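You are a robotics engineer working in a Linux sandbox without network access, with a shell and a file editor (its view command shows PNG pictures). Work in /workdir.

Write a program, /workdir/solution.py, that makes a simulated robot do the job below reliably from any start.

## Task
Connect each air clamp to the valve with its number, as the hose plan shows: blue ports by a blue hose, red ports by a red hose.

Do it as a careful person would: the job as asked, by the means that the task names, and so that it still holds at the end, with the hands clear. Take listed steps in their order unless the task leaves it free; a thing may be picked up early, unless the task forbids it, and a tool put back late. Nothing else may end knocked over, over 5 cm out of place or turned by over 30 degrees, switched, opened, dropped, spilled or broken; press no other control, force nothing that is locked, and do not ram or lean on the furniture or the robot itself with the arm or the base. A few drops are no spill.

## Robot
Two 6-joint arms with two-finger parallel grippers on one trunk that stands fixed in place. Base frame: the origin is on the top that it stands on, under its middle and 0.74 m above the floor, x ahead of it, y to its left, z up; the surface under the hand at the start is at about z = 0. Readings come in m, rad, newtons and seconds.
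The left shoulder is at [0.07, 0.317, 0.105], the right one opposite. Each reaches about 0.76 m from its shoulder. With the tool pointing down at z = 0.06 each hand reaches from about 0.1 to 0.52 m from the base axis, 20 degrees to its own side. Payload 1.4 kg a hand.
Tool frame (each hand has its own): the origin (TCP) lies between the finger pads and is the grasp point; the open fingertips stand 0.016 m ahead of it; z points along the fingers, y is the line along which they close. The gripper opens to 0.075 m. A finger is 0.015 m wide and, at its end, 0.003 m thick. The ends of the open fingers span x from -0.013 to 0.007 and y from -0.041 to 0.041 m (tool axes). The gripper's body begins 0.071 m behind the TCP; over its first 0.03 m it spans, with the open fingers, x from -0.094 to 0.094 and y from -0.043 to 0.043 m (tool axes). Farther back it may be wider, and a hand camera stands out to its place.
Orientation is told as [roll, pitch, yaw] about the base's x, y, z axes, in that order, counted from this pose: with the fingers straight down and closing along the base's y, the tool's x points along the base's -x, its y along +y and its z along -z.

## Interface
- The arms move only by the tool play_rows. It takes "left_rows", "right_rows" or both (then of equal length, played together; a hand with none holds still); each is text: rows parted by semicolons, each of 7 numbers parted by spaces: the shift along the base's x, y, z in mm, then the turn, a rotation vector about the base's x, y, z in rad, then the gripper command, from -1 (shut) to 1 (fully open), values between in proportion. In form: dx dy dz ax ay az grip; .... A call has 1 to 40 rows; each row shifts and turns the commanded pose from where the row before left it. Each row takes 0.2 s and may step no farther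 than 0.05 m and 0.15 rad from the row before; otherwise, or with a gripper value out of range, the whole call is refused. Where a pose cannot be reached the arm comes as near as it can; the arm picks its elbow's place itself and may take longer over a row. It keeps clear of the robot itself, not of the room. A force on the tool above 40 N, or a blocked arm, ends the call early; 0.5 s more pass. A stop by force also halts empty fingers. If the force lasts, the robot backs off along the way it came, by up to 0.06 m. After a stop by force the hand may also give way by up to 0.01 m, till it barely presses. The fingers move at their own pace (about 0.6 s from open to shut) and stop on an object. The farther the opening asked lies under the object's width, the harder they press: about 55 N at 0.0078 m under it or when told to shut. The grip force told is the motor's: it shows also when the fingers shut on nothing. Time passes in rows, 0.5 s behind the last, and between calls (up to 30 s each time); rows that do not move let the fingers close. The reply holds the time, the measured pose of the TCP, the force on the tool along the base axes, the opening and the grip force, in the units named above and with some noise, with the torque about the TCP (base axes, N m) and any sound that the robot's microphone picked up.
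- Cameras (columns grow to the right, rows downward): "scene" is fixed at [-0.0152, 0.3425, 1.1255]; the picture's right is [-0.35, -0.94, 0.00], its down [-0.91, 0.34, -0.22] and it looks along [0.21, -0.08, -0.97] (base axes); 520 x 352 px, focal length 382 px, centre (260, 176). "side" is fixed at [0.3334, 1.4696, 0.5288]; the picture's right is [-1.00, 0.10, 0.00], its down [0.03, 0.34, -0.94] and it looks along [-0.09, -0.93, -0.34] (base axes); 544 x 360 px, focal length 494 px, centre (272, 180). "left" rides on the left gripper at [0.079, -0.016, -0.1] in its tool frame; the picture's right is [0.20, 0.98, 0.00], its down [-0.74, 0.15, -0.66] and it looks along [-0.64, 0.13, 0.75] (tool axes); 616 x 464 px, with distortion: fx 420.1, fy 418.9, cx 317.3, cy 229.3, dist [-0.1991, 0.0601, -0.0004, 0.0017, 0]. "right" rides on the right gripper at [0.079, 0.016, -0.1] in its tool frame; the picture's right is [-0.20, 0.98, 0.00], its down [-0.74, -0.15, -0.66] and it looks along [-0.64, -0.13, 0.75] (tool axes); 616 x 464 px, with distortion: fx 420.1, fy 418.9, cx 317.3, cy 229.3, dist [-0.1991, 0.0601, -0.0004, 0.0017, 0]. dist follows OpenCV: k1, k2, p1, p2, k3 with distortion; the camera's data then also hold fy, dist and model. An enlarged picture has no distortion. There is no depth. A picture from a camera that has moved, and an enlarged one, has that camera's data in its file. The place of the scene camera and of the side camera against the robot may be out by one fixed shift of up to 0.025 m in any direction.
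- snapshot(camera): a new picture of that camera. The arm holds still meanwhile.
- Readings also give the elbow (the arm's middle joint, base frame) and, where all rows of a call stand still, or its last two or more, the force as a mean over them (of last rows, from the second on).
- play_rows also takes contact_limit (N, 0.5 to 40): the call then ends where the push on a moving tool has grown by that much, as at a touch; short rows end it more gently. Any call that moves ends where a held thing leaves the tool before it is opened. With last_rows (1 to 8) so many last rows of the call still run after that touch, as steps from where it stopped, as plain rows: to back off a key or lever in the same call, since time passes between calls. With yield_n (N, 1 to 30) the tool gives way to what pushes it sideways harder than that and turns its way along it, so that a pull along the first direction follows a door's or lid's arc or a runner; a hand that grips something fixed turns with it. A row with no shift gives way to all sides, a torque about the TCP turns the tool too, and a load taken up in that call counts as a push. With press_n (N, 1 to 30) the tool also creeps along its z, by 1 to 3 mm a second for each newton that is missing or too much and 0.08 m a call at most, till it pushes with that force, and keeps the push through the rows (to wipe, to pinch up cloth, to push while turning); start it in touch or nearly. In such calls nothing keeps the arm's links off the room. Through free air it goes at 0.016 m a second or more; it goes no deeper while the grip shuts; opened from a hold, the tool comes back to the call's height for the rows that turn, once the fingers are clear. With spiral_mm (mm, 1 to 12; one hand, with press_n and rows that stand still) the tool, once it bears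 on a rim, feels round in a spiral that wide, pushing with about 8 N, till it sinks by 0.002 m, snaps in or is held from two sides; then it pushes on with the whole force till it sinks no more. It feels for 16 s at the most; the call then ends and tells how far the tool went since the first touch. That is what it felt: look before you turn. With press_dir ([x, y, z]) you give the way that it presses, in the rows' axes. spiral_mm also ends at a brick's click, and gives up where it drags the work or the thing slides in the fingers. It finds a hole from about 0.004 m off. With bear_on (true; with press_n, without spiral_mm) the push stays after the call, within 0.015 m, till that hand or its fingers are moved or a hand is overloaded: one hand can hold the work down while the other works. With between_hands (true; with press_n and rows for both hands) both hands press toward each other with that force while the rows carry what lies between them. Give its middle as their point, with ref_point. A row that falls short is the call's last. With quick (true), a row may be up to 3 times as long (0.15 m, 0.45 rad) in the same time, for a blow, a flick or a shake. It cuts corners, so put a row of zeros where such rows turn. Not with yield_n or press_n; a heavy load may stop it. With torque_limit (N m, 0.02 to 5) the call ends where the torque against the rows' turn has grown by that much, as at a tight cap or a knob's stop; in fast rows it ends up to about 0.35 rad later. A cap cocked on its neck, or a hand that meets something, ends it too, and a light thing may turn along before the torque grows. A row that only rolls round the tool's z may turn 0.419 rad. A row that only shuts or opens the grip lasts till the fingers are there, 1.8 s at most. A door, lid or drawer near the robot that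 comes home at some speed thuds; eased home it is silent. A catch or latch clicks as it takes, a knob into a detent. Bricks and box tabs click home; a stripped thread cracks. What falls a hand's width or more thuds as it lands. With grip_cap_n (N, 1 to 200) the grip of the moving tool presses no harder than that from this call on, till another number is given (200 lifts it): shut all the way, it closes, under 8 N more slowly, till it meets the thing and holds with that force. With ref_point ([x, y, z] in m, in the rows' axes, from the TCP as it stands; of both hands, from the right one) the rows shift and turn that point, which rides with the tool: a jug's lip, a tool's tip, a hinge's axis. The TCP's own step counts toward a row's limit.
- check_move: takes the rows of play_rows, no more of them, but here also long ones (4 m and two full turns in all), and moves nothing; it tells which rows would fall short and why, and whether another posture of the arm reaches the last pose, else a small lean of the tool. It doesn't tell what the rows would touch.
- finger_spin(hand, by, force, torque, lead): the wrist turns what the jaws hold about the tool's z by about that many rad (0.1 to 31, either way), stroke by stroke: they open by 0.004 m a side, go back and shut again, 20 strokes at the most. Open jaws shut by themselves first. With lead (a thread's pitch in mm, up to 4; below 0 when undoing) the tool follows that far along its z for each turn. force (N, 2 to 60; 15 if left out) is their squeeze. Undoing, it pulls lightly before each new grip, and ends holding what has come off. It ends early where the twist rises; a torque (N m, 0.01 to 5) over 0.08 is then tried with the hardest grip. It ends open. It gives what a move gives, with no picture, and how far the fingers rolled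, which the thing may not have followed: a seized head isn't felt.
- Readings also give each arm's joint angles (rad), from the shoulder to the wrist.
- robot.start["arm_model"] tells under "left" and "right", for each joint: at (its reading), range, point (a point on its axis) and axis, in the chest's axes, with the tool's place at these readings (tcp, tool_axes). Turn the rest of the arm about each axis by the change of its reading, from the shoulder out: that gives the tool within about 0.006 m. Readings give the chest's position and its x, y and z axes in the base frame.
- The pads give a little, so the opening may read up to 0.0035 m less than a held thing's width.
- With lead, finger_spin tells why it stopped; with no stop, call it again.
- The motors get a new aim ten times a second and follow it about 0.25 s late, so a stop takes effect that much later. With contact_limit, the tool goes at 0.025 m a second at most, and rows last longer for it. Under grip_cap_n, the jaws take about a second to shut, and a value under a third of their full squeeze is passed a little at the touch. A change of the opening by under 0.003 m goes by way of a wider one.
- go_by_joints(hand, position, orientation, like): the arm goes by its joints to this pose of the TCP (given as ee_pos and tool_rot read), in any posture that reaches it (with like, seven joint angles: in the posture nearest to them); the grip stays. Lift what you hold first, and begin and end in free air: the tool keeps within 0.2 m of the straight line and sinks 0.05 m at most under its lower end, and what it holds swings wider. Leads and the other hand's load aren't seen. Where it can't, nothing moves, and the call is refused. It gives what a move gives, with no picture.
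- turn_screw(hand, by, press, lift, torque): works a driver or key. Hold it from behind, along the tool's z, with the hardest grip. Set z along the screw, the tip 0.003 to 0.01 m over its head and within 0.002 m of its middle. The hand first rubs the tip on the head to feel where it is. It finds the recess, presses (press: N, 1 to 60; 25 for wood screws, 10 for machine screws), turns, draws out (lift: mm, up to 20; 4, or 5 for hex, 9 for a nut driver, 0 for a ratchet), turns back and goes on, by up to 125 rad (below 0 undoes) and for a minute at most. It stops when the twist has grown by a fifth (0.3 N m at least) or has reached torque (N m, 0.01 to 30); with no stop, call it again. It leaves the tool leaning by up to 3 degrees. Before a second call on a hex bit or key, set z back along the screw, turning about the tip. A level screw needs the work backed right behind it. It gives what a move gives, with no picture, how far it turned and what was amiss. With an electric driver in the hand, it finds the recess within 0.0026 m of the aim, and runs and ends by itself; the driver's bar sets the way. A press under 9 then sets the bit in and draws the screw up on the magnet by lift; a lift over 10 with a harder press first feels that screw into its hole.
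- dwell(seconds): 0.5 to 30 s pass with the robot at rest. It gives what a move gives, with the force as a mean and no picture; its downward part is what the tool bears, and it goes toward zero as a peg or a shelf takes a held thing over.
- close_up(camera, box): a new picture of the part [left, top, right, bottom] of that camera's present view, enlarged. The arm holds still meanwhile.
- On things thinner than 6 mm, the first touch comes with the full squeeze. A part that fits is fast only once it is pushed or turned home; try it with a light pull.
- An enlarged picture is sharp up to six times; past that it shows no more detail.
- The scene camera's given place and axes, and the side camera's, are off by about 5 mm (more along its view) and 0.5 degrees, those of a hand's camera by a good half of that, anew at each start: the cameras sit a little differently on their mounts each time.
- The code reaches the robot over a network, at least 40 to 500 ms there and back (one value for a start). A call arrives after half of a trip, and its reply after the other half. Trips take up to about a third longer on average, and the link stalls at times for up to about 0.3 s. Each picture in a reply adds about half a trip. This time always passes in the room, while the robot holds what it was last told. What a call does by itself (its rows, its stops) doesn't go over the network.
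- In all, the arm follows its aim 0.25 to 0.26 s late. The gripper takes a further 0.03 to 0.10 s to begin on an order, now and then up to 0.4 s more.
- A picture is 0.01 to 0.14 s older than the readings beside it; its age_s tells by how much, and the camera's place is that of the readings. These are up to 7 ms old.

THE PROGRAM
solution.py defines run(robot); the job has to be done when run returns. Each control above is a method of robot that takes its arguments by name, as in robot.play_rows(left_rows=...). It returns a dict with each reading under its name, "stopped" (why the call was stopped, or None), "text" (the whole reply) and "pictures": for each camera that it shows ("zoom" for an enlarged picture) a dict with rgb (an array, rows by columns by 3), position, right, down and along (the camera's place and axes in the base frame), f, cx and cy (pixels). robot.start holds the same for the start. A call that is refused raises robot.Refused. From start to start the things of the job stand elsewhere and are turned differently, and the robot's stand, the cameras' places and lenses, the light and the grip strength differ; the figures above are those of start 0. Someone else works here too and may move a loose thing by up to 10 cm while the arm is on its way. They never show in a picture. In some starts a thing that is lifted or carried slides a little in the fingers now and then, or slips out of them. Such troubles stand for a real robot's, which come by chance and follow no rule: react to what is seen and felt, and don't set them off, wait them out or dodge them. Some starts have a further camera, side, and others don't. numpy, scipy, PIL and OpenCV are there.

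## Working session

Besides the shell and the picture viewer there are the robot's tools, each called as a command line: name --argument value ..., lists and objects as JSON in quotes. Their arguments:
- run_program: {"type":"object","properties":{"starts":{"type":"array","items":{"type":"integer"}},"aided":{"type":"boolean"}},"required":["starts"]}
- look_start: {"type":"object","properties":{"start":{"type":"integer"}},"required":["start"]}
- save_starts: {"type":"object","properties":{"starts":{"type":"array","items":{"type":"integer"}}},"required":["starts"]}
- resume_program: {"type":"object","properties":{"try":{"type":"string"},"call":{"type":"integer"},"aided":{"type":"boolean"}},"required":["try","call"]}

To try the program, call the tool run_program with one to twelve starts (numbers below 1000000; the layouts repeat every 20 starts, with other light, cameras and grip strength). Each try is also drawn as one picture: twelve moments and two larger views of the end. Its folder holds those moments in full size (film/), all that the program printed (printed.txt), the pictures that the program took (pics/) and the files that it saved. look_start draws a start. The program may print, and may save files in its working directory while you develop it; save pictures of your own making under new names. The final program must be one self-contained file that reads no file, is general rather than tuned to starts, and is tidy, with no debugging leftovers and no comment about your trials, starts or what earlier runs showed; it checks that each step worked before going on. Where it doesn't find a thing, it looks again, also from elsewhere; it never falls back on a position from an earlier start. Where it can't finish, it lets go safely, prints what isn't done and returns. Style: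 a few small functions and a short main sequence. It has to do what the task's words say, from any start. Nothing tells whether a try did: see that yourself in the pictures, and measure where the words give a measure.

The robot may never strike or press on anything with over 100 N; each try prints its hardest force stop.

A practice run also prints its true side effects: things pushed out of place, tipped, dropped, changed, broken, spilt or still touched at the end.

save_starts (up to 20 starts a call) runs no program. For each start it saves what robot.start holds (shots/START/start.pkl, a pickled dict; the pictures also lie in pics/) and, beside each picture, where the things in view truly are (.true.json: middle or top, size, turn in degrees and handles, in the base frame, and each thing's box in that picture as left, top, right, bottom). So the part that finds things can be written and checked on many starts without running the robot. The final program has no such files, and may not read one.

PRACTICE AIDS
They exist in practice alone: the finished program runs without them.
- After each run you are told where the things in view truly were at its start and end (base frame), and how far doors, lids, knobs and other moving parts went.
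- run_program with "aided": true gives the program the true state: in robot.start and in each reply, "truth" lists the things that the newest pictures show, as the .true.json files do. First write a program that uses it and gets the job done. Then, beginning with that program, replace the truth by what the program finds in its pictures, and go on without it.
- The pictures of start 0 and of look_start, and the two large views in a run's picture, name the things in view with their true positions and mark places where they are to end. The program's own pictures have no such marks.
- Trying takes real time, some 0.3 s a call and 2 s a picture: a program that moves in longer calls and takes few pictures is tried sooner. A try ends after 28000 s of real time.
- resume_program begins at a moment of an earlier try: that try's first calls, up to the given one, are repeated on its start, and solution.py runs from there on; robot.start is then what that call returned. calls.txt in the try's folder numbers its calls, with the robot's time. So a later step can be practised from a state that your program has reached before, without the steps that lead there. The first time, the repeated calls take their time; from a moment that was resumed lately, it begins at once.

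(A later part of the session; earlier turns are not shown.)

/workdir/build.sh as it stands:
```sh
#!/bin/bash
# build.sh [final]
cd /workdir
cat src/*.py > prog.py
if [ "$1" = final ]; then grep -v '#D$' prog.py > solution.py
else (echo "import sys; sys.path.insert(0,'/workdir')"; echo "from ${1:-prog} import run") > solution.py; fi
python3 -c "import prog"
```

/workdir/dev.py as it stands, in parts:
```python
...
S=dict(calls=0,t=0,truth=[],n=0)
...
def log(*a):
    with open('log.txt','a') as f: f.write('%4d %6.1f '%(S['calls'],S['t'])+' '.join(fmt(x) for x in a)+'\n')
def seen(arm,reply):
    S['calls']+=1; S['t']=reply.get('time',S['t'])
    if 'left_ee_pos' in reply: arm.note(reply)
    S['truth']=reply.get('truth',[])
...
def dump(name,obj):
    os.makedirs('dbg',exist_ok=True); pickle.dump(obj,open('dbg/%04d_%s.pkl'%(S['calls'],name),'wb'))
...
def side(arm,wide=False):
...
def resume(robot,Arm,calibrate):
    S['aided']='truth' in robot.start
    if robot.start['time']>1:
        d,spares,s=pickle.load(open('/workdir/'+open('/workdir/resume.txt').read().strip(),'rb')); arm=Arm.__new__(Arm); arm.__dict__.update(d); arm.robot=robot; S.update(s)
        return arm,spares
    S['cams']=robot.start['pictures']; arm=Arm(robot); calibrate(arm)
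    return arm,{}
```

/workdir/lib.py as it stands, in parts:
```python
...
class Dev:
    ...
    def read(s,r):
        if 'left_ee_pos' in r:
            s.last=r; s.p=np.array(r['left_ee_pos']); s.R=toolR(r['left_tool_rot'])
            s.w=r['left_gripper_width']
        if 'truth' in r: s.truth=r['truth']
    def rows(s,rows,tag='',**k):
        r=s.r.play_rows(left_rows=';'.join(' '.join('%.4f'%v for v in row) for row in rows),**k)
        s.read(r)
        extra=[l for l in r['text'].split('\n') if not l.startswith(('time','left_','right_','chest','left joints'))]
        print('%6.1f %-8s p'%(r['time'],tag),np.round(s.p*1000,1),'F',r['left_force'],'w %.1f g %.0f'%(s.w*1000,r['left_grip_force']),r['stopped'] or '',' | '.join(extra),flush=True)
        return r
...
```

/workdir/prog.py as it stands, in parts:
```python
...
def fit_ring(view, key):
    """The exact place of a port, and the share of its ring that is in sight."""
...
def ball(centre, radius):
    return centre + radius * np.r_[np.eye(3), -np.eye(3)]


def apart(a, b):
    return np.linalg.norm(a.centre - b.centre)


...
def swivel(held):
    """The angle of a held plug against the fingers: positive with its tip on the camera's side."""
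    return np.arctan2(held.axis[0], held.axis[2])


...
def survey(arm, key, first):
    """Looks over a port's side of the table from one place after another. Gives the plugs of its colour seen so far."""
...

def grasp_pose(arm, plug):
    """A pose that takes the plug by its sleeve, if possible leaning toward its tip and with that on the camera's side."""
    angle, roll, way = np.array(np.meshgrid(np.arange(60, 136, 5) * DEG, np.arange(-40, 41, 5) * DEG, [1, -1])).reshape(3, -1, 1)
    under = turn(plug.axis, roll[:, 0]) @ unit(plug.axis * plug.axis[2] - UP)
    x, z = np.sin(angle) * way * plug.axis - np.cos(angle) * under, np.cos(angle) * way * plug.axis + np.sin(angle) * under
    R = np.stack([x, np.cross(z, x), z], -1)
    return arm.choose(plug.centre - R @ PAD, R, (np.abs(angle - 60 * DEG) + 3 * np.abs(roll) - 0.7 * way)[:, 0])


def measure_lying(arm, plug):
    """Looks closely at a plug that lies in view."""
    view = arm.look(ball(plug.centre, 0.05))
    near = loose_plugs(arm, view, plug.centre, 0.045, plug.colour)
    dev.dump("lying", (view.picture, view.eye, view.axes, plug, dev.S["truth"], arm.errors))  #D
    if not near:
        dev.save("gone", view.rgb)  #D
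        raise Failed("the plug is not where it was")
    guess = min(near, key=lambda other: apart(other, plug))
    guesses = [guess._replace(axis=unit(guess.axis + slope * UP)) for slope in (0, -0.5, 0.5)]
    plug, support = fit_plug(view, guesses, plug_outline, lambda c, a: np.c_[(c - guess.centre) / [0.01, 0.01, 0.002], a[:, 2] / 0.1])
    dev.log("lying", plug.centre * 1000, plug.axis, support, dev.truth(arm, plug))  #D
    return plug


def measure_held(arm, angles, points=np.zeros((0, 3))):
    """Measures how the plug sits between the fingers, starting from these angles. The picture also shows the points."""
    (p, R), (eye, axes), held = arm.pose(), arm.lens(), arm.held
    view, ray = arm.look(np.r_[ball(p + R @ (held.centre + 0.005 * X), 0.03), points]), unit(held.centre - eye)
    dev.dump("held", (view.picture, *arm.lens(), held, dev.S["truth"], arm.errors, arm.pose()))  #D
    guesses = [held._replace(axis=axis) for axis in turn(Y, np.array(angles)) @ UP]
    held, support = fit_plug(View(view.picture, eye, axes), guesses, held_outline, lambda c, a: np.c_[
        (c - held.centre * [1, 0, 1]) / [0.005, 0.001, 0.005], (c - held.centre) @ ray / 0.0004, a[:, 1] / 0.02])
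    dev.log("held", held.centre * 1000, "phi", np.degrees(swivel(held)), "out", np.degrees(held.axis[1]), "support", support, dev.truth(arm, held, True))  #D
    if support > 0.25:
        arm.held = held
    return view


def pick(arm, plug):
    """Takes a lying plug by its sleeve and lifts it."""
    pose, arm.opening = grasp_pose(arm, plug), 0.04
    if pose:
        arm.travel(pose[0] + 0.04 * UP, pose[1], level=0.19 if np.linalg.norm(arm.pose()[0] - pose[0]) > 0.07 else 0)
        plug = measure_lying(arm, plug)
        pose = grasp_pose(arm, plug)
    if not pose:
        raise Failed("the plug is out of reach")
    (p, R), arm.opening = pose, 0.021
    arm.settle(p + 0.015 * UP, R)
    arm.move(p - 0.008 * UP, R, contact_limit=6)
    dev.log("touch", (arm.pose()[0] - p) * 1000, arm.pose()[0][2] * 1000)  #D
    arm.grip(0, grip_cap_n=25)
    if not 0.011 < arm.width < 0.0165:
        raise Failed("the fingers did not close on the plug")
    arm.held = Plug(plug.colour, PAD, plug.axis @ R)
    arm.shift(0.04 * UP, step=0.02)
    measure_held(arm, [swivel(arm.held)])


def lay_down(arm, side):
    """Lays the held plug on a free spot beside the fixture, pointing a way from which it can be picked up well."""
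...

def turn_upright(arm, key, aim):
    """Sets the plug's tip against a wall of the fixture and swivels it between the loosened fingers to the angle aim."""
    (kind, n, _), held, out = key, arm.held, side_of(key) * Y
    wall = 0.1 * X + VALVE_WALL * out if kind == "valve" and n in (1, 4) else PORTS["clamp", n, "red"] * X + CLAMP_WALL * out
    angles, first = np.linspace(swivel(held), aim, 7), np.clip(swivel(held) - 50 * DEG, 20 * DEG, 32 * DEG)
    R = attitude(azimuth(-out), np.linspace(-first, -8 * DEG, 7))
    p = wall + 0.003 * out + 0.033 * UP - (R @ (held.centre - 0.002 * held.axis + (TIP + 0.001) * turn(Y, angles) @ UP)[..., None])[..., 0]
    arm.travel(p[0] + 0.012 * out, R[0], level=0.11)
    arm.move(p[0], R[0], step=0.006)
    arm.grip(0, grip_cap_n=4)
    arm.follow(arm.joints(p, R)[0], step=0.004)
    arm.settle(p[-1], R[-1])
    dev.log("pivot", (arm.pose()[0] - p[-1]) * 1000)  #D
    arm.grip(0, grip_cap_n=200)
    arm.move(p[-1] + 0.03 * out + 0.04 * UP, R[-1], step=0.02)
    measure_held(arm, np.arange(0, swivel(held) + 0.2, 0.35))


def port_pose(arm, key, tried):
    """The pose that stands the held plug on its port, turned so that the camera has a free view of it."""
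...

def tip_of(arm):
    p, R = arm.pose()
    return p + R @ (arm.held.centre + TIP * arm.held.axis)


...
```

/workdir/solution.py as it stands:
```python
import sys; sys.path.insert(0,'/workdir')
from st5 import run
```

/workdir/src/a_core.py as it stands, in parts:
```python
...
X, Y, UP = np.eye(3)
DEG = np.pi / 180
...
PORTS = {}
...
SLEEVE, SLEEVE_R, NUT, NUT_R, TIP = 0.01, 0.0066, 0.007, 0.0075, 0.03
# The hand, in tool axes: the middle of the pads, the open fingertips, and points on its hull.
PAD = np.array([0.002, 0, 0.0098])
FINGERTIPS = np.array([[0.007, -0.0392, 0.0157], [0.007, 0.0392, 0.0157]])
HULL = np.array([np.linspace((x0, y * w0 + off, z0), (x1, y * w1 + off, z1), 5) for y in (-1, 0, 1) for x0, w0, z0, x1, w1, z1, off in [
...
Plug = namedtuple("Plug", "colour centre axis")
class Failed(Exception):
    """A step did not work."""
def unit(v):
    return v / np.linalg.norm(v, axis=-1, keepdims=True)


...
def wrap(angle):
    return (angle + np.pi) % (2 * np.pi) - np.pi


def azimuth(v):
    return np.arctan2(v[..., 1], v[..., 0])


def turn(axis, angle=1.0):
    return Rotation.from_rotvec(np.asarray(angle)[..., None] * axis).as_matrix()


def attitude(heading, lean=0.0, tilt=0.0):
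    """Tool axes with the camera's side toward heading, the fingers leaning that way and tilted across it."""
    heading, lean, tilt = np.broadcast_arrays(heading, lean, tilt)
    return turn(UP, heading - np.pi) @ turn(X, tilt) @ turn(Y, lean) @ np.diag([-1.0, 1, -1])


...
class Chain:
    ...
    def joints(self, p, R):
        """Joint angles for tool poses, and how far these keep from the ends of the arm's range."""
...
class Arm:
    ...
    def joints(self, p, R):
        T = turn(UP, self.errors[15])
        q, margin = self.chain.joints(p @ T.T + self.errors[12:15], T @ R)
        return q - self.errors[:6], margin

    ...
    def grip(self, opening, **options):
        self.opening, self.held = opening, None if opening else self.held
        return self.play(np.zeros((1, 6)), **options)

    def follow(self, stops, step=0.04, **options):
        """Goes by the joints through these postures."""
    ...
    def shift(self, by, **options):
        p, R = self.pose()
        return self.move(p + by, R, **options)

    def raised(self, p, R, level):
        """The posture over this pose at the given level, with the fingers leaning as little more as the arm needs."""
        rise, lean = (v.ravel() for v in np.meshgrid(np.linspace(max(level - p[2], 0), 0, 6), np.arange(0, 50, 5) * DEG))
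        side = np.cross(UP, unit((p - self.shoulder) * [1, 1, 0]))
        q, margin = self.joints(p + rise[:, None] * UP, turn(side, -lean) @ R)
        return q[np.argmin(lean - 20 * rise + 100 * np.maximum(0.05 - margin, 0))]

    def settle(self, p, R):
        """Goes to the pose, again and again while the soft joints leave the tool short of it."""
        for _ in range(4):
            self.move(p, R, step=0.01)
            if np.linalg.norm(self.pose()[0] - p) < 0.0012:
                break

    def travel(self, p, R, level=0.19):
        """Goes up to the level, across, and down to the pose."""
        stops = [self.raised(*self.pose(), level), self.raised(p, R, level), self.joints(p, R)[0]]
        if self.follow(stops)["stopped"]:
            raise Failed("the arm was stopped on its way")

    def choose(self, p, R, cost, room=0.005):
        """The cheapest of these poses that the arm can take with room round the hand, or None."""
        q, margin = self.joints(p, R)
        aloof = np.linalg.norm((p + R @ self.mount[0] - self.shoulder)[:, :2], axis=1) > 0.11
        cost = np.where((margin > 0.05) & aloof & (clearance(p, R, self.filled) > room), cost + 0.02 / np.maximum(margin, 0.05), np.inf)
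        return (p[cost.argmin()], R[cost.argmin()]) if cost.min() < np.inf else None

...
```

```bash
cd /workdir && for s in 0 2 8 15; do echo == $s; grep TRY runs/025_start$s/log.txt | cut -c13-190 | sed 's/went since the first touch//; s/  */ /g'; done
```

```text
== 0
TRY ('clamp', 1, 'blue') (8, 30) h150 b-43 ring [-1.49 3.71 -0.51] 0.94 phi 73 true [ 2.4 10.9 69.2]
TRY spiral rel [ 1.7 8.4 85.4] tilt 38 tip [ 6.71 -2.16 -3.23] w14.4 [': [-0.002, 0.0017, -0.0086]'] [-1.4, -0.4, 4.0]
TRY loose rel [ 1.8 8.2 85.5] tilt 38 tip [ 6.71 -2.1 -3.23] w14.7 
TRY swing 18.0 rel [ 0. 9.8 80.2] tilt 29 tip [ 5.84 -2.24 -3.26] w14.7 [] [4.4, -2.6, 5.5]
TRY swing 12.1 rel [-1.4 10.5 60.6] tilt 9 tip [ 6.22 -1.55 -4.92] w14.8 [] [3.0, -1.5, 5.7]
TRY press rel [-4.6 8. 59.4] tilt 7 tip [ 5.9 -2.3 -13. ] w14.0 [] SNAP [-8.5, 2.3, 20.1]
TRY RESULT (8, 30) True
TRY ('clamp', 1, 'red') (0, 5) h150 b-62 ring [-0.7 2.07 -0.87] 0.87 phi 75 true [ 3.2 11.6 70.8]
TRY spiral rel [-0.6 7.7 99.9] tilt 28 tip [ 3.28 -2.12 -5.29] w13.5 [': [0.0027, -0.0034, -0.0125]'] [-6.7, -0.7, 12.6]
TRY press rel [-2.9 7.1 99.3] tilt 27 tip [ 2.71 -2.97 -5.48] w13.5 [] [-9.4, -0.6, 22.1]
TRY press rel [-3.4 6.9 99.3] tilt 27 tip [ 2.73 -2.93 -5.48] w13.5 [] [-9.0, 0.2, 25.5]
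TRY press rel [-3.4 6.9 99.3] tilt 27 tip [ 2.72 -2.95 -5.48] w13.4 [] [-9.1, 0.8, 25.3]
TRY RESULT (0, 5) False
TRY ('clamp', 1, 'red') (4, 20) h150 b-44 ring [-1.84 4.14 -0.49] 0.93 phi 59 true [ 0.3 10.9 58.9]
TRY spiral rel [-0.4 9. 66.5] tilt 17 tip [ 5.89 -1.6 -3.54] w14.1 [': [-0.0039, 0.0025, -0.0055]'] [-1.8, 0.0, 1.3]
TRY loose rel [-0.5 9.2 66.6] tilt 17 tip [ 5.89 -1.6 -3.54] w14.8 
TRY swing 9.5 rel [-1.6 10.2 65.5] tilt 14 tip [ 5.56 -1.12 -3.87] w14.8 [] [1.6, -1.4, 3.3]
TRY swing 6.8 rel [-3.3 10.3 59.5] tilt 7 tip [ 5.49 -1.58 -3.39] w15.1 [] [1.7, -1.1, 4.8]
TRY swing 2.0 rel [-3.1 10.8 56.5] tilt 4 tip [ 5.64 -1.8 -4.51] w15.1 [] [2.2, -1.1, 5.8]
TRY press rel [-6.4 6.5 55.7] tilt 2 tip [ 5.7 -1.2 -12.5] w13.9 [] SNAP [-12.3, 3.1, 24.0]
TRY RESULT (4, 20) True
TRY FAILED min() iterable argument is empty
== 2
TRY ('clamp', 1, 'blue') (4, 20) h150 b-39 ring [0.26 1.93 0.93] 0.92 phi 62 true [ 0.6 11.7 58.8]
TRY spiral rel [-3.4 11.4 70.3] tilt 26 tip [ 1.88 -1.33 -1.8 ] w14.1 [': [-0.0025, 0.0008, -0.0054]'] [-0.3, -0.6, 10.4]
TRY loose rel [-4.3 10.7 71.3] tilt 27 tip [ 2.25 -1.34 -1.61] w15.3 
TRY swing 14.1 rel [-14.2 10.5 51.1] tilt 9 tip [ 7.31 0.47 -3.89] w14.4 [] [2.9, 1.2, 2.4]
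TRY swing -6.9 rel [-18.5 5.9 47.5] tilt 7 tip [ 5.13 0.9 -4. ] w14.4 [] [-0.9, 2.4, 0.6]
TRY swing -6.1 rel [-18.6 4.6 44.5] tilt 5 tip [ 1.72 -0.55 -3.09] w13.1 [] [-1.4, 1.6, 1.6]
TRY swing -3.0 rel [-18.4 3.4 45.4] tilt 6 tip [ 2.13 -0.56 -3.05] w13.1 [] [-5.6, 4.9, 11.5]
TRY swing -2.1 rel [-17.9 4.4 47.8] tilt 9 tip [ 1.98 -0.24 -2.89] w13.1 [] [0.9, 5.1, -0.6]
TRY press rel [-20.9 1.6 47.9] tilt 9 tip [ 1.98 -0.19 -3.89] w12.4 [] [-12.4, 5.9, 21.1]
TRY press rel [-21.1 1.4 47.9] tilt 9 tip [ 1.98 -0.19 -3.89] w12.4 [] [-12.6, 5.8, 25.0]
TRY press rel [-21. 1.5 47.9] tilt 9 tip [ 1.98 -0.18 -3.89] w12.4 [] [-12.2, 5.7, 22.7]
TRY RESULT (4, 20) False
TRY ('clamp', 1, 'blue') (0, 10) h140 b-56 ring [0.32 1.86 0.91] 0.88 phi 60 true [ 0.4 10.7 59.3]
TRY spiral rel [-1.5 7.8 78. ] tilt 12 tip [ 3.3 -0.48 -5.7 ] w14.1 [': [0.0004, -0.0011, -0.0113]'] [-1.2, 4.1, 2.4]
TRY press rel [-9.1 -0.2 84.6] tilt 15 tip [ 3.64 -1.68 -5.42] w12.6 [] [-12.8, 6.1, 22.6]
TRY press rel [-8.4 0.1 84.6] tilt 15 tip [ 3.63 -1.72 -5.42] w12.6 [] [-11.8, 4.3, 21.6]
TRY press rel [-9.1 -0.2 84.6] tilt 15 tip [ 3.64 -1.68 -5.42] w12.6 [] [-11.4, 4.9, 23.1]
TRY RESULT (0, 10) False
TRY ('clamp', 1, 'blue') (4, 30) h150 b-47 ring [-0.14 1.49 0.98] 0.94 phi 79 true [ 1.7 10.1 72.5]
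TRY spiral rel [ 1.3 8.9 94.5] tilt 43 tip [-6.31 -1.1 1.48] w14.1 [': [0.0104, -0.0043, -0.0064]'] [1.0, 0.1, -0.2]
TRY loose rel [ 1.2 8.9 94.5] tilt 43 tip [-6.31 -1.21 1.48] w14.8 
TRY swing 18.6 rel [-1.1 8.5 95.7] tilt 42 tip [ 3.3 -2.73 2.2 ] w14.8 [] [1.6, 0.3, 3.0]
TRY swing 7.4 rel [-1.3 9.5 95.3] tilt 41 tip [ 7.31 -0.37 -0.07] w14.8 [] [4.5, -1.4, 3.6]
TRY swing 2.1 rel [-1.5 9.9 93.8] tilt 39 tip [ 6.68 -0.37 -0.6 ] w14.8 [] [3.3, -1.1, 3.5]
TRY swing 1.5 rel [-2.5 9.7 93. ] tilt 38 tip [ 6.35 -0.4 0.15] w14.8 [] [4.4, -2.0, 3.0]
TRY press rel [-6.2 6.5 98.5] tilt 42 tip [ 6.23 -0.26 -1.8 ] w13.9 [] [-2.4, -0.4, 23.6]
TRY press rel [-6.6 6.6 98.5] tilt 42 tip [ 6.23 -0.23 -1.8 ] w13.9 [] [-2.5, -1.4, 25.3]
TRY press rel [-6.6 6.6 98.5] tilt 42 tip [ 6.23 -0.26 -1.8 ] w13.9 [] [-2.5, -1.6, 25.6]
TRY RESULT (4, 30) False
TRY FAILED the fingers did not close on the plug
== 8
TRY ('clamp', 1, 'blue') (8, 20) h150 b-41 ring [-1.17 4.47 -2.23] 0.93 phi 61 true [ 1.2 11.4 59.8]
TRY spiral rel [-1.7 10.9 70.1] tilt 23 tip [ 3.01 -3.53 -6.94] w12.8 [': [-0.0017, 0.0029, -0.0065]'] [1.9, -4.0, 6.5]
TRY loose rel [-1.6 10.7 70. ] tilt 23 tip [ 3.88 -3.06 -6.94] w13.2 
TRY swing 12.4 rel [-4. 12. 50.1] tilt 4 tip [ 5.76 -3.2 -8.75] w13.3 [] [4.0, -1.5, 4.0]
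TRY swing -1.7 rel [-4.8 12.2 50.4] tilt 5 tip [ 6.66 -4.08 -9.72] w13.2 [] [0.5, -1.6, 4.6]
TRY swing -2.8 rel [-4.9 11.5 49.9] tilt 5 tip [ 6.66 -4.07 -9.72] w13.2 [] [-1.8, -1.0, 6.7]
TRY swing -2.2 rel [-4.5 11. 49.4] tilt 5 tip [ 6.17 -3.19 -9.72] w13.2 [] [-2.9, -1.7, 7.6]
TRY swing -1.0 rel [-4.2 11. 48.2] tilt 4 tip [ 5.76 -3.18 -9.75] w13.2 [] [-2.4, -0.6, 5.5]
TRY press rel [-7.6 8. 49.6] tilt 5 tip [ 6.2 -3.2 -15.7] w12.4 [] SNAP [-10.1, 1.1, 24.7]
TRY RESULT (8, 20) True
TRY ('clamp', 1, 'red') (0, 20) h150 b-51 ring [-1.44 3.83 -2.47] 0.92 phi 69 true [ 1.9 11.1 67.3]
TRY spiral rel [ -1.6 5.6 138. ] tilt 77 tip [-7.51 -1.64 1.48] w13.0 [': [0.023, -0.0149, -0.0238]'] [-0.1, -1.8, 1.5]
TRY press rel [ -7.3 2.9 155.4] tilt 91 tip [-14.2 -4.7 4.2] w13.0 [] [-7.9, 2.4, 23.5]
TRY press rel [ -7.6 2.8 155.4] tilt 91 tip [-14.2 -4.6 4.2] w12.3 [] [-6.8, 2.5, 22.9]
TRY press rel [ -7.8 2.3 156.3] tilt 92 tip [-13.6 -5.3 4.6] w12.3 [] [-4.4, 1.1, 22.6]
TRY RESULT (0, 20) False
TRY FAILED the plug is not where it was
TRY ('clamp', 1, 'red') (0, 5) h150 b-62 ring [-1.91 5.21 -2.95] 0.80 phi 84 true [ 4.3 12. 76.2]
TRY spiral rel [ 3.8 9.7 110.1] tilt 42 tip [11.7 -5.2 -6.2] w12.6 [': [-0.0046, 0.0015, -0.0099]'] [-0.4, 0.1, -0.7]
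TRY press rel [ 2.1 8.3 123.2] tilt 52 tip [11.7 -6.3 -4.9] w12.7 [] [1.1, 0.6, 3.9]
TRY press rel [ 0.4 8.5 123.8] tilt 52 tip [12. -7.7 -3.9] w12.6 [] [-6.6, -0.2, 22.6]
TRY press rel [ -1. 8.2 124. ] tilt 53 tip [12. -7.5 -3.9] w12.6 [] [-4.7, -0.9, 25.1]
TRY RESULT (0, 5) False
== 15
TRY ('clamp', 1, 'blue') (4, 30) h150 b-29 ring [-0.9 2.13 -1.01] 0.91 phi 61 true [ 1.5 12.1 59.8]
TRY spiral rel [ 0.6 8.7 96.6] tilt 66 tip [ 3.9 -2.22 1.09] w12.5 [': [0.0072, -0.0037, -0.0146]'] [-0.3, -0.5, 2.9]
TRY loose rel [ 0.9 8.5 96.6] tilt 66 tip [ 3.9 -2.26 1.09] w12.9 
TRY swing 19.0 rel [ 0.6 7.6 99.9] tilt 66 tip [10.7 -4.2 2.1] w13.0 [] [3.0, -3.3, 3.5]
TRY swing 11.9 rel [ -1.3 7.2 103.9] tilt 70 tip [21.6 -4.1 2.6] w13.0 [] [3.1, -1.7, 4.6]
TRY press rel [ -4.8 4. 109.1] tilt 74 tip [19.4 -3.2 2.2] w12.1 [] [-3.2, -1.7, 22.5]
TRY press rel [ -4.9 3.6 109.3] tilt 74 tip [19.4 -3.2 2.2] w12.1 [] [-3.4, -1.0, 24.0]
TRY press rel [ -4.9 3.7 109.4] tilt 74 tip [19.4 -3.2 2.2] w12.1 [] [-3.6, -1.7, 24.0]
TRY RESULT (4, 30) False
TRY FAILED the fingers did not close on the plug
TRY ('clamp', 1, 'blue') (8, 20) h150 b-45 ring [-0.88 2.04 -1.31] 0.91 phi 64 true [ 0.8 10.6 59.4]
TRY spiral rel [ 0.8 9.3 71.1] tilt 20 tip [ 4.57 -0.88 -5.01] w14.2 [': [-0.0032, 0.0013, -0.0058]'] [-1.8, 0.1, 2.4]
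TRY loose rel [ 0.7 9.4 71. ] tilt 20 tip [ 4.57 -0.88 -5.01] w14.7 
TRY swing 11.2 rel [-1.4 10.5 68. ] tilt 15 tip [ 3.98 -1.18 -4.62] w14.6 [] [2.6, -1.5, 3.4]
TRY swing 7.0 rel [-6.6 10.3 54.4] tilt 2 tip [ 4.06 0.05 -5.41] w12.7 [] [2.0, -0.2, 0.4]
TRY swing -2.7 rel [-6.2 9.4 54.3] tilt 2 tip [ 3.2 -0.45 -8.41] w12.7 [] [-2.7, 0.4, 6.2]
TRY swing -1.0 rel [-6.2 8.6 56.2] tilt 4 tip [ 4.01 -0.51 -8.37] w12.8 [] [-2.7, 1.4, 5.8]
TRY press rel [-10.2 6.4 56. ] tilt 3 tip [ 3.6 -0.4 -14.4] w12.1 [] SNAP [-18.3, 5.6, 27.2]
TRY RESULT (8, 20) True
TRY FAILED the plug slipped out of the fingers
```

```bash
cd /workdir && cp -r src src_old1 && python3 - <<'EOF'
s=open('src/a_core.py').read()
s=s.replace('''PAD = np.array([0.002, 0, 0.0098])
''','''PAD, CORNERS = np.array([0, 0, 0.01]), np.array([(x, y, 0.0157) for x in (-0.008, 0.007) for y in (-0.012, 0.012)])
STIFFNESS = np.array([80, 80, 80, 40, 15, 15])
''')
s=s.replace('''    def raised(self''','''    def push(self, p, R, force, step=0.003):
        """Aims past the pose by as much as the soft joints give way under this force."""
        place, axes = self.pose(self.q + 1e-4 * np.eye(7, 6, -1))
        pads = place + axes @ PAD
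        aim, before = self.joints(p, R)[0] + (pads[1:] - pads[0]) @ force / 1e-4 / STIFFNESS, self.aim
        self.aim = aim
        return self.follow([self.q + aim - before], step=step)

    def raised(self''')
open('src/a_core.py','w').write(s)
s=open('src/d_steps.py').read()
a=s.index('def grasp_pose'); b=s.index('def measure_lying')
s=s[:a]+'''def seat(down):
    """Where a lying plug comes to sit between fingers that touch the ground, which lies this way in tool axes."""
    return UP * (((down @ CORNERS.T).max(-1) - NUT_R) / down[..., 2])[..., None]


def grasp_pose(arm, plug):
    """A pose that takes the plug by its sleeve, leaning toward its tip as far as the hand can."""
    angle, roll, way = np.array(np.meshgrid(np.arange(45, 136, 5) * DEG, np.arange(-40, 41, 5) * DEG, [1, -1])).reshape(3, -1, 1)
    under = turn(plug.axis, roll[:, 0]) @ unit(plug.axis * plug.axis[2] - UP)
    x, z = np.sin(angle) * way * plug.axis - np.cos(angle) * under, np.cos(angle) * way * plug.axis + np.sin(angle) * under
    R = np.stack([x, np.cross(z, x), z], -1)
    cost = np.abs(angle - (52.5 + 7.5 * way) * DEG) + 3 * np.abs(roll) - 0.15 * way
    return arm.choose(plug.centre - (R @ seat(-R[:, 2])[..., None])[..., 0], R, cost[:, 0])


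'''+s[b:]
s=s.replace('''    arm.held = Plug(plug.colour, PAD, plug.axis @ R)
    arm.shift(0.04 * UP, step=0.02)
''','''    arm.held = Plug(plug.colour, seat(-R[2]), plug.axis @ R)
    arm.grip(0, grip_cap_n=200)
    arm.shift(0.04 * UP, step=0.02)
''')
s=s.replace('''(c - held.centre) @ ray / 0.0004, a[:, 1] / 0.02])''','''(c - held.centre) @ ray / 0.0004, a[:, 1] / 0.02])''')
a=s.index('def turn_upright'); b=s.index('def tip_of')
s=s[:a]+'''def port_pose(arm, key, wish=45):
    """The pose that holds the plug in its port, leaning as far as the plug's place in the fingers asks for."""
    held, way = arm.held, np.sign(swivel(arm.held))
    headings, leans = DEG * np.mgrid[0:360:5, 0:60:5].reshape(2, -1)
    R, tilts = attitude(headings, -way * leans), abs(swivel(held)) - leans
    p = PORTS[key] + (TIP - 0.0125) * UP - R @ held.centre
    cost = 3 * np.abs(leans - wish * DEG) + 20 * np.maximum(12 * DEG - tilts, 0) + 0.3 * np.abs(wrap(headings - np.pi))
    pose = arm.choose(p, R, cost + 100 * (arm.joints(p + 0.03 * UP, R)[1] < 0.02))
    if not pose:
        raise Failed("the port is out of reach with the plug held like this")
    return pose[1]


'''+s[b:]
open('src/d_steps.py','w').write(s)
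EOF
cat >> dev.py <<'EOF'
def true_plug(arm,near):
    """true sleeve centre (fixture frame), tilt; aided only"""
    if not S.get('aided'): return None
    r=arm.robot.snapshot(camera='left'); seen(arm,r); e=arm.errors; K=np.array([[np.cos(e[15]),-np.sin(e[15]),0],[np.sin(e[15]),np.cos(e[15]),0],[0,0,1]])
    T=[t for t in r['truth'] if 'plug' in t['name']]
    if not T: return None
    t=min(T,key=lambda t:np.linalg.norm(t['centre']-(K@near+e[12:15])))
    return K.T@(t['centre']-e[12:15]),t['tilt']
EOF
cat > st5.py <<'EOF'
from prog import *
import prog,pickle
def trial(arm,key,var):
    wish,cap,fz=var
    way=np.sign(swivel(arm.held)); geo=arm.held
    R=port_pose(arm,key,wish if way>0 else 28); port=PORTS[key]; fw=way*unit(R[:,0]*[1,1,0]); lf=np.cross(UP,fw)
    p=port-R@(geo.centre+TIP*geo.axis)
    arm.travel(p+0.02*UP,R,level=0.15); arm.settle(p+0.015*UP,R)
    view=measure_held(arm,[swivel(arm.held)],ball(port,0.02)); ring,sight=fit_ring(view,key)
    held=arm.held; vis=swivel(held)
    if abs(vis-arm.phi)<9*DEG: arm.held=held=held._replace(axis=turn(Y,arm.phi)@UP)
    if sight>0.3: port=ring
    p=port-R@(held.centre+TIP*held.axis); axis=R@held.axis
    dev.log('TRY',key,var,'h%.0f b%.0f'%(np.degrees(azimuth(R[:,0])),np.degrees(np.arcsin(R[2,0]))),'ring',(ring-PORTS[key])*1000,sight,'phi vis %.0f geo %.0f'%(np.degrees(vis),np.degrees(arm.phi)),'c',held.centre*1000)
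    B=np.c_[fw,lf,UP]; rows=[]
    def state(name,r=None):
        pp,RR=arm.pose(); t=dev.true_plug(arm,pp+RR@held.centre+0.0065*RR@held.axis)
        rows.append((name,(pp+RR@held.centre-port)@B*1000,np.degrees(np.arcsin(RR[2,0])),t,arm.width*1000,(np.array(r['left_force'])@turn(UP,arm.errors[15])@B) if r else np.zeros(3),'SNAP' if r and 'snap' in r['text'] else ''))
        if r: pickle.dump((arm.q,arm.aim,r['left_force'],r['left_moment'],name),open('stiff.pkl','ab'))
        return bool(r) and 'snap' in r['text']
    arm.settle(p+0.004*fw+0.006*UP,R); arm.aim=arm.q; state('air')
    r=arm.push(p+0.004*fw+0.001*UP,R,-fz*UP); state('land',r); z=(arm.pose()[0]-p)[2]
    for d in (1,-2,-5):
        r=arm.push(p+d*0.001*fw+z*UP,R,-fz*UP); state('drag%d'%d,r)
    r=arm.push(arm.pose()[0],R,(fz+3)*axis); state('axial',r)
    here=arm.pose()[0]; r=arm.push(here,R,-5*UP); arm.grip(0,grip_cap_n=cap); state('loose',r)
    P=held.centre-0.008*held.axis; F=3; snapped=False
    for i in range(12):
        pp,RR=arm.pose(); gap=(port-pp-RR@P)@fw-0.001
        if gap<0.001 or snapped: break
        d=min(gap,0.004); r=arm.push(pp+(RR-R)@P+d*fw,R,-5*UP+F*fw); snapped=state('swing%.0f F%.0f'%(gap*1000,F),r)
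        p2,R2=arm.pose(); F+=np.clip(500*(d-(p2+R2@P-pp-RR@P)@fw),-2,2)
    pp,RR=arm.pose(); r=arm.push(pp+(RR-R)@P,R,-5*UP); arm.grip(0,grip_cap_n=200); snapped|=state('tight',r); pp,RR=arm.pose(); base=pp+(RR-R)@P
    for F in (11,16,21,26,31):
        if not snapped:
            pp,RR=arm.pose(); base[2]=(pp+(RR-R)@P)[2]
            r=arm.push(base,R,-F*UP,step=0.005); snapped=state('press%d'%F,r)
    last=rows[-1][3]; ref=last[0]-0.011*UP if snapped and last else port
    dev.log('TRY   hole-port',(ref-port)@B*1000)
    for name,c,b,t,w,F,sn in rows:
        if t: a=np.sin(t[1]*DEG)*fw-np.cos(t[1]*DEG)*UP
        dev.log('TRY   %-11s'%name,'pad %5.1f %4.1f %4.1f b%.0f'%(*c,b),*(['| c %5.1f %4.1f %4.1f'%tuple((t[0]-0.0065*a-ref)@B*1000),'tip %4.1f %4.1f'%tuple(((t[0]+0.0235*a-ref)@B*1000)[[0,2]]),'t%.0f'%t[1]] if t else []),'w%.1f'%w,'F %.0f %.0f %.0f'%tuple(F),sn)
    dev.log('TRY RESULT',var,snapped)
    arm.push(arm.pose()[0],R,0*UP,step=0.02)
    if snapped:
        arm.filled.add(key); arm.grip(0.024); arm.shift(0.03*UP-0.02*R[:,2],step=0.02)
    else:
        dev.side(arm); arm.shift(0.04*UP); lay_down(arm,1)
V=[(45,4,7),(35,4,7),(50,6,9)]
def run(robot):
    arm,spares=dev.resume(robot,Arm,calibrate); k=int(abs(robot.start['left_ee_pos'][2])*1e4)
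    keys=[('clamp',1,'blue'),('clamp',1,'red'),('clamp',2,'blue'),('clamp',2,'red')]; used=[]
    for i in range(3):
        try:
            arm.opening=0.06
            g=survey(arm,keys[0],np.array([0,0.25,0])); next(g); next(g)
            A=[p for p in arm.loose if p.centre[1]>0.2 and p.centre[2]<0.009 and all(apart(p,u)>0.01 for u in used)]
            phi=lambda p:abs(np.arctan2(*(p.axis@grasp_pose(arm,p)[1])[[0,2]]))
            plug=min([p for p in A if grasp_pose(arm,p)],key=lambda p:phi(p)+abs(p.centre[0]-0.03)+sum(apart(p,q)<0.028 for q in A)); used.append(plug)
            prog_measure=prog.measure_held; prog.measure_held=lambda a,x:setattr(a,'phi',x[0]) or prog_measure(a,x)
            try: pick(arm,plug)
            finally: prog.measure_held=prog_measure
            trial(arm,next(q for q in keys if q not in arm.filled),V[(k+i)%len(V)])
        except (Failed,ValueError,TypeError) as e:
            dev.log('TRY FAILED',e); arm.grip(0.03); arm.shift(0.04*UP)
EOF
./build.sh st5
```

```text
(no output)
```

run_program --starts '[0,15]' --aided true

```text
start 0: the program ran to its end; ended at 178 s after 115 calls; force stops 3, the hardest at 48 N; side effects: none; picture: runs/026_start0/film.png
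truly, at the start (base frame, m): blue clamp hose middle [0.164, 0.512, 0.003]; blue hose plug middle [0.128, 0.403, 0.007], turned 172.0 degrees; blue hose plug middle [0.168, 0.398, 0.007], turned 172.0 degrees; red clamp hose middle [0.336, 0.607, 0.003]; red hose plug middle [0.293, 0.501, 0.007], turned 165.0 degrees; red hose plug middle [0.333, 0.493, 0.007], turned 169.0 degrees; blue clamp hose middle [0.402, 0.596, 0.003]; blue hose plug middle [0.386, 0.484, 0.007], turned 178.0 degrees; blue hose plug middle [0.424, 0.482, 0.007], turned -177.0 degrees; red clamp hose middle [0.52, 0.646, 0.003]; red hose plug middle [0.472, 0.542, 0.007], turned 165.0 degrees; red hose plug middle [0.511, 0.532, 0.007], turned 165.0 degrees; blue clamp hose middle [0.209, -0.124, 0.003]; blue hose plug middle [0.162, -0.021, 0.007], turned 16.0 degrees; blue hose plug middle [0.2, -0.008, 0.007], turned 15.0 degrees; red clamp hose middle [0.294, -0.137, 0.003]
truly, at the end (base frame, m): blue clamp hose middle [0.164, 0.512, 0.003]; blue hose plug middle [0.128, 0.403, 0.007], turned 172.0 degrees; blue hose plug middle [0.168, 0.398, 0.007], turned 172.0 degrees; red clamp hose middle [0.336, 0.61, 0.003]; red hose plug middle [0.293, 0.502, 0.007], turned 164.0 degrees; red hose plug middle [0.317, 0.502, 0.007], turned 156.0 degrees; blue clamp hose middle [0.323, 0.557, 0.007]; blue hose plug middle [0.281, 0.458, 0.016], turned -63.0 degrees; blue hose plug middle [0.296, 0.458, 0.007], turned 136.0 degrees; red clamp hose middle [0.524, 0.647, 0.003]; red hose plug middle [0.5, 0.54, 0.007], turned 179.0 degrees; red hose plug middle [0.516, 0.531, 0.007], turned 169.0 degrees; blue clamp hose middle [0.209, -0.124, 0.003]; blue hose plug middle [0.162, -0.021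, 0.007], turned 16.0 degrees; blue hose plug middle [0.2, -0.008, 0.007], turned 15.0 degrees; red clamp hose middle [0.294, -0.137, 0.003]

start 15: the program ran to its end; ended at 330 s after 238 calls; force stops 6, the hardest at 48 N; side effects: none; picture: runs/026_start15/film.png
truly, at the start (base frame, m): blue clamp hose middle [0.247, 0.643, 0.003]; blue hose plug middle [0.196, 0.541, 0.007], turned 164.0 degrees; blue hose plug middle [0.235, 0.529, 0.007], turned 164.0 degrees; red clamp hose middle [0.324, 0.629, 0.003]; red hose plug middle [0.307, 0.516, 0.007], turned -179.0 degrees; red hose plug middle [0.347, 0.517, 0.007], turned -179.0 degrees; blue clamp hose middle [0.39, 0.609, 0.003]; blue hose plug middle [0.388, 0.494, 0.007], turned -171.0 degrees; blue hose plug middle [0.427, 0.501, 0.007], turned -171.0 degrees; red clamp hose middle [0.469, 0.634, 0.003]; red hose plug middle [0.497, 0.523, 0.007], turned -156.0 degrees; red hose plug middle [0.533, 0.539, 0.007], turned -156.0 degrees; blue clamp hose middle [0.191, -0.051, 0.003]; blue hose plug middle [0.123, 0.041, 0.007], turned 26.0 degrees; blue hose plug middle [0.159, 0.059, 0.007], turned 26.0 degrees; red clamp hose middle [0.402, -0.139, 0.004]
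truly, at the end (base frame, m): blue clamp hose middle [0.246, 0.644, 0.003]; blue hose plug middle [0.196, 0.541, 0.007], turned 164.0 degrees; blue hose plug middle [0.221, 0.534, 0.007], turned 155.0 degrees; red clamp hose middle [0.322, 0.629, 0.003]; red hose plug middle [0.307, 0.516, 0.007], turned -174.0 degrees; red hose plug middle [0.345, 0.516, 0.007], turned -179.0 degrees; blue clamp hose middle [0.375, 0.48, 0.014]; blue hose plug middle [0.329, 0.55, 0.009], turned -151.0 degrees; blue hose plug middle [0.353, 0.579, 0.007], turned -178.0 degrees; red clamp hose middle [0.302, 0.537, 0.018]; red hose plug middle [0.365, 0.53, 0.008], turned 164.0 degrees; red hose plug middle [0.377, 0.498, 0.009], turned -159.0 degrees; blue clamp hose middle [0.191, -0.051, 0.003]; blue hose plug middle [0.123, 0.041, 0.007], turned 26.0 degrees; blue hose plug middle [0.159, 0.059, 0.007], turned 26.0 degrees; red clamp hose middle [0.402, -0.139, 0.004]
```

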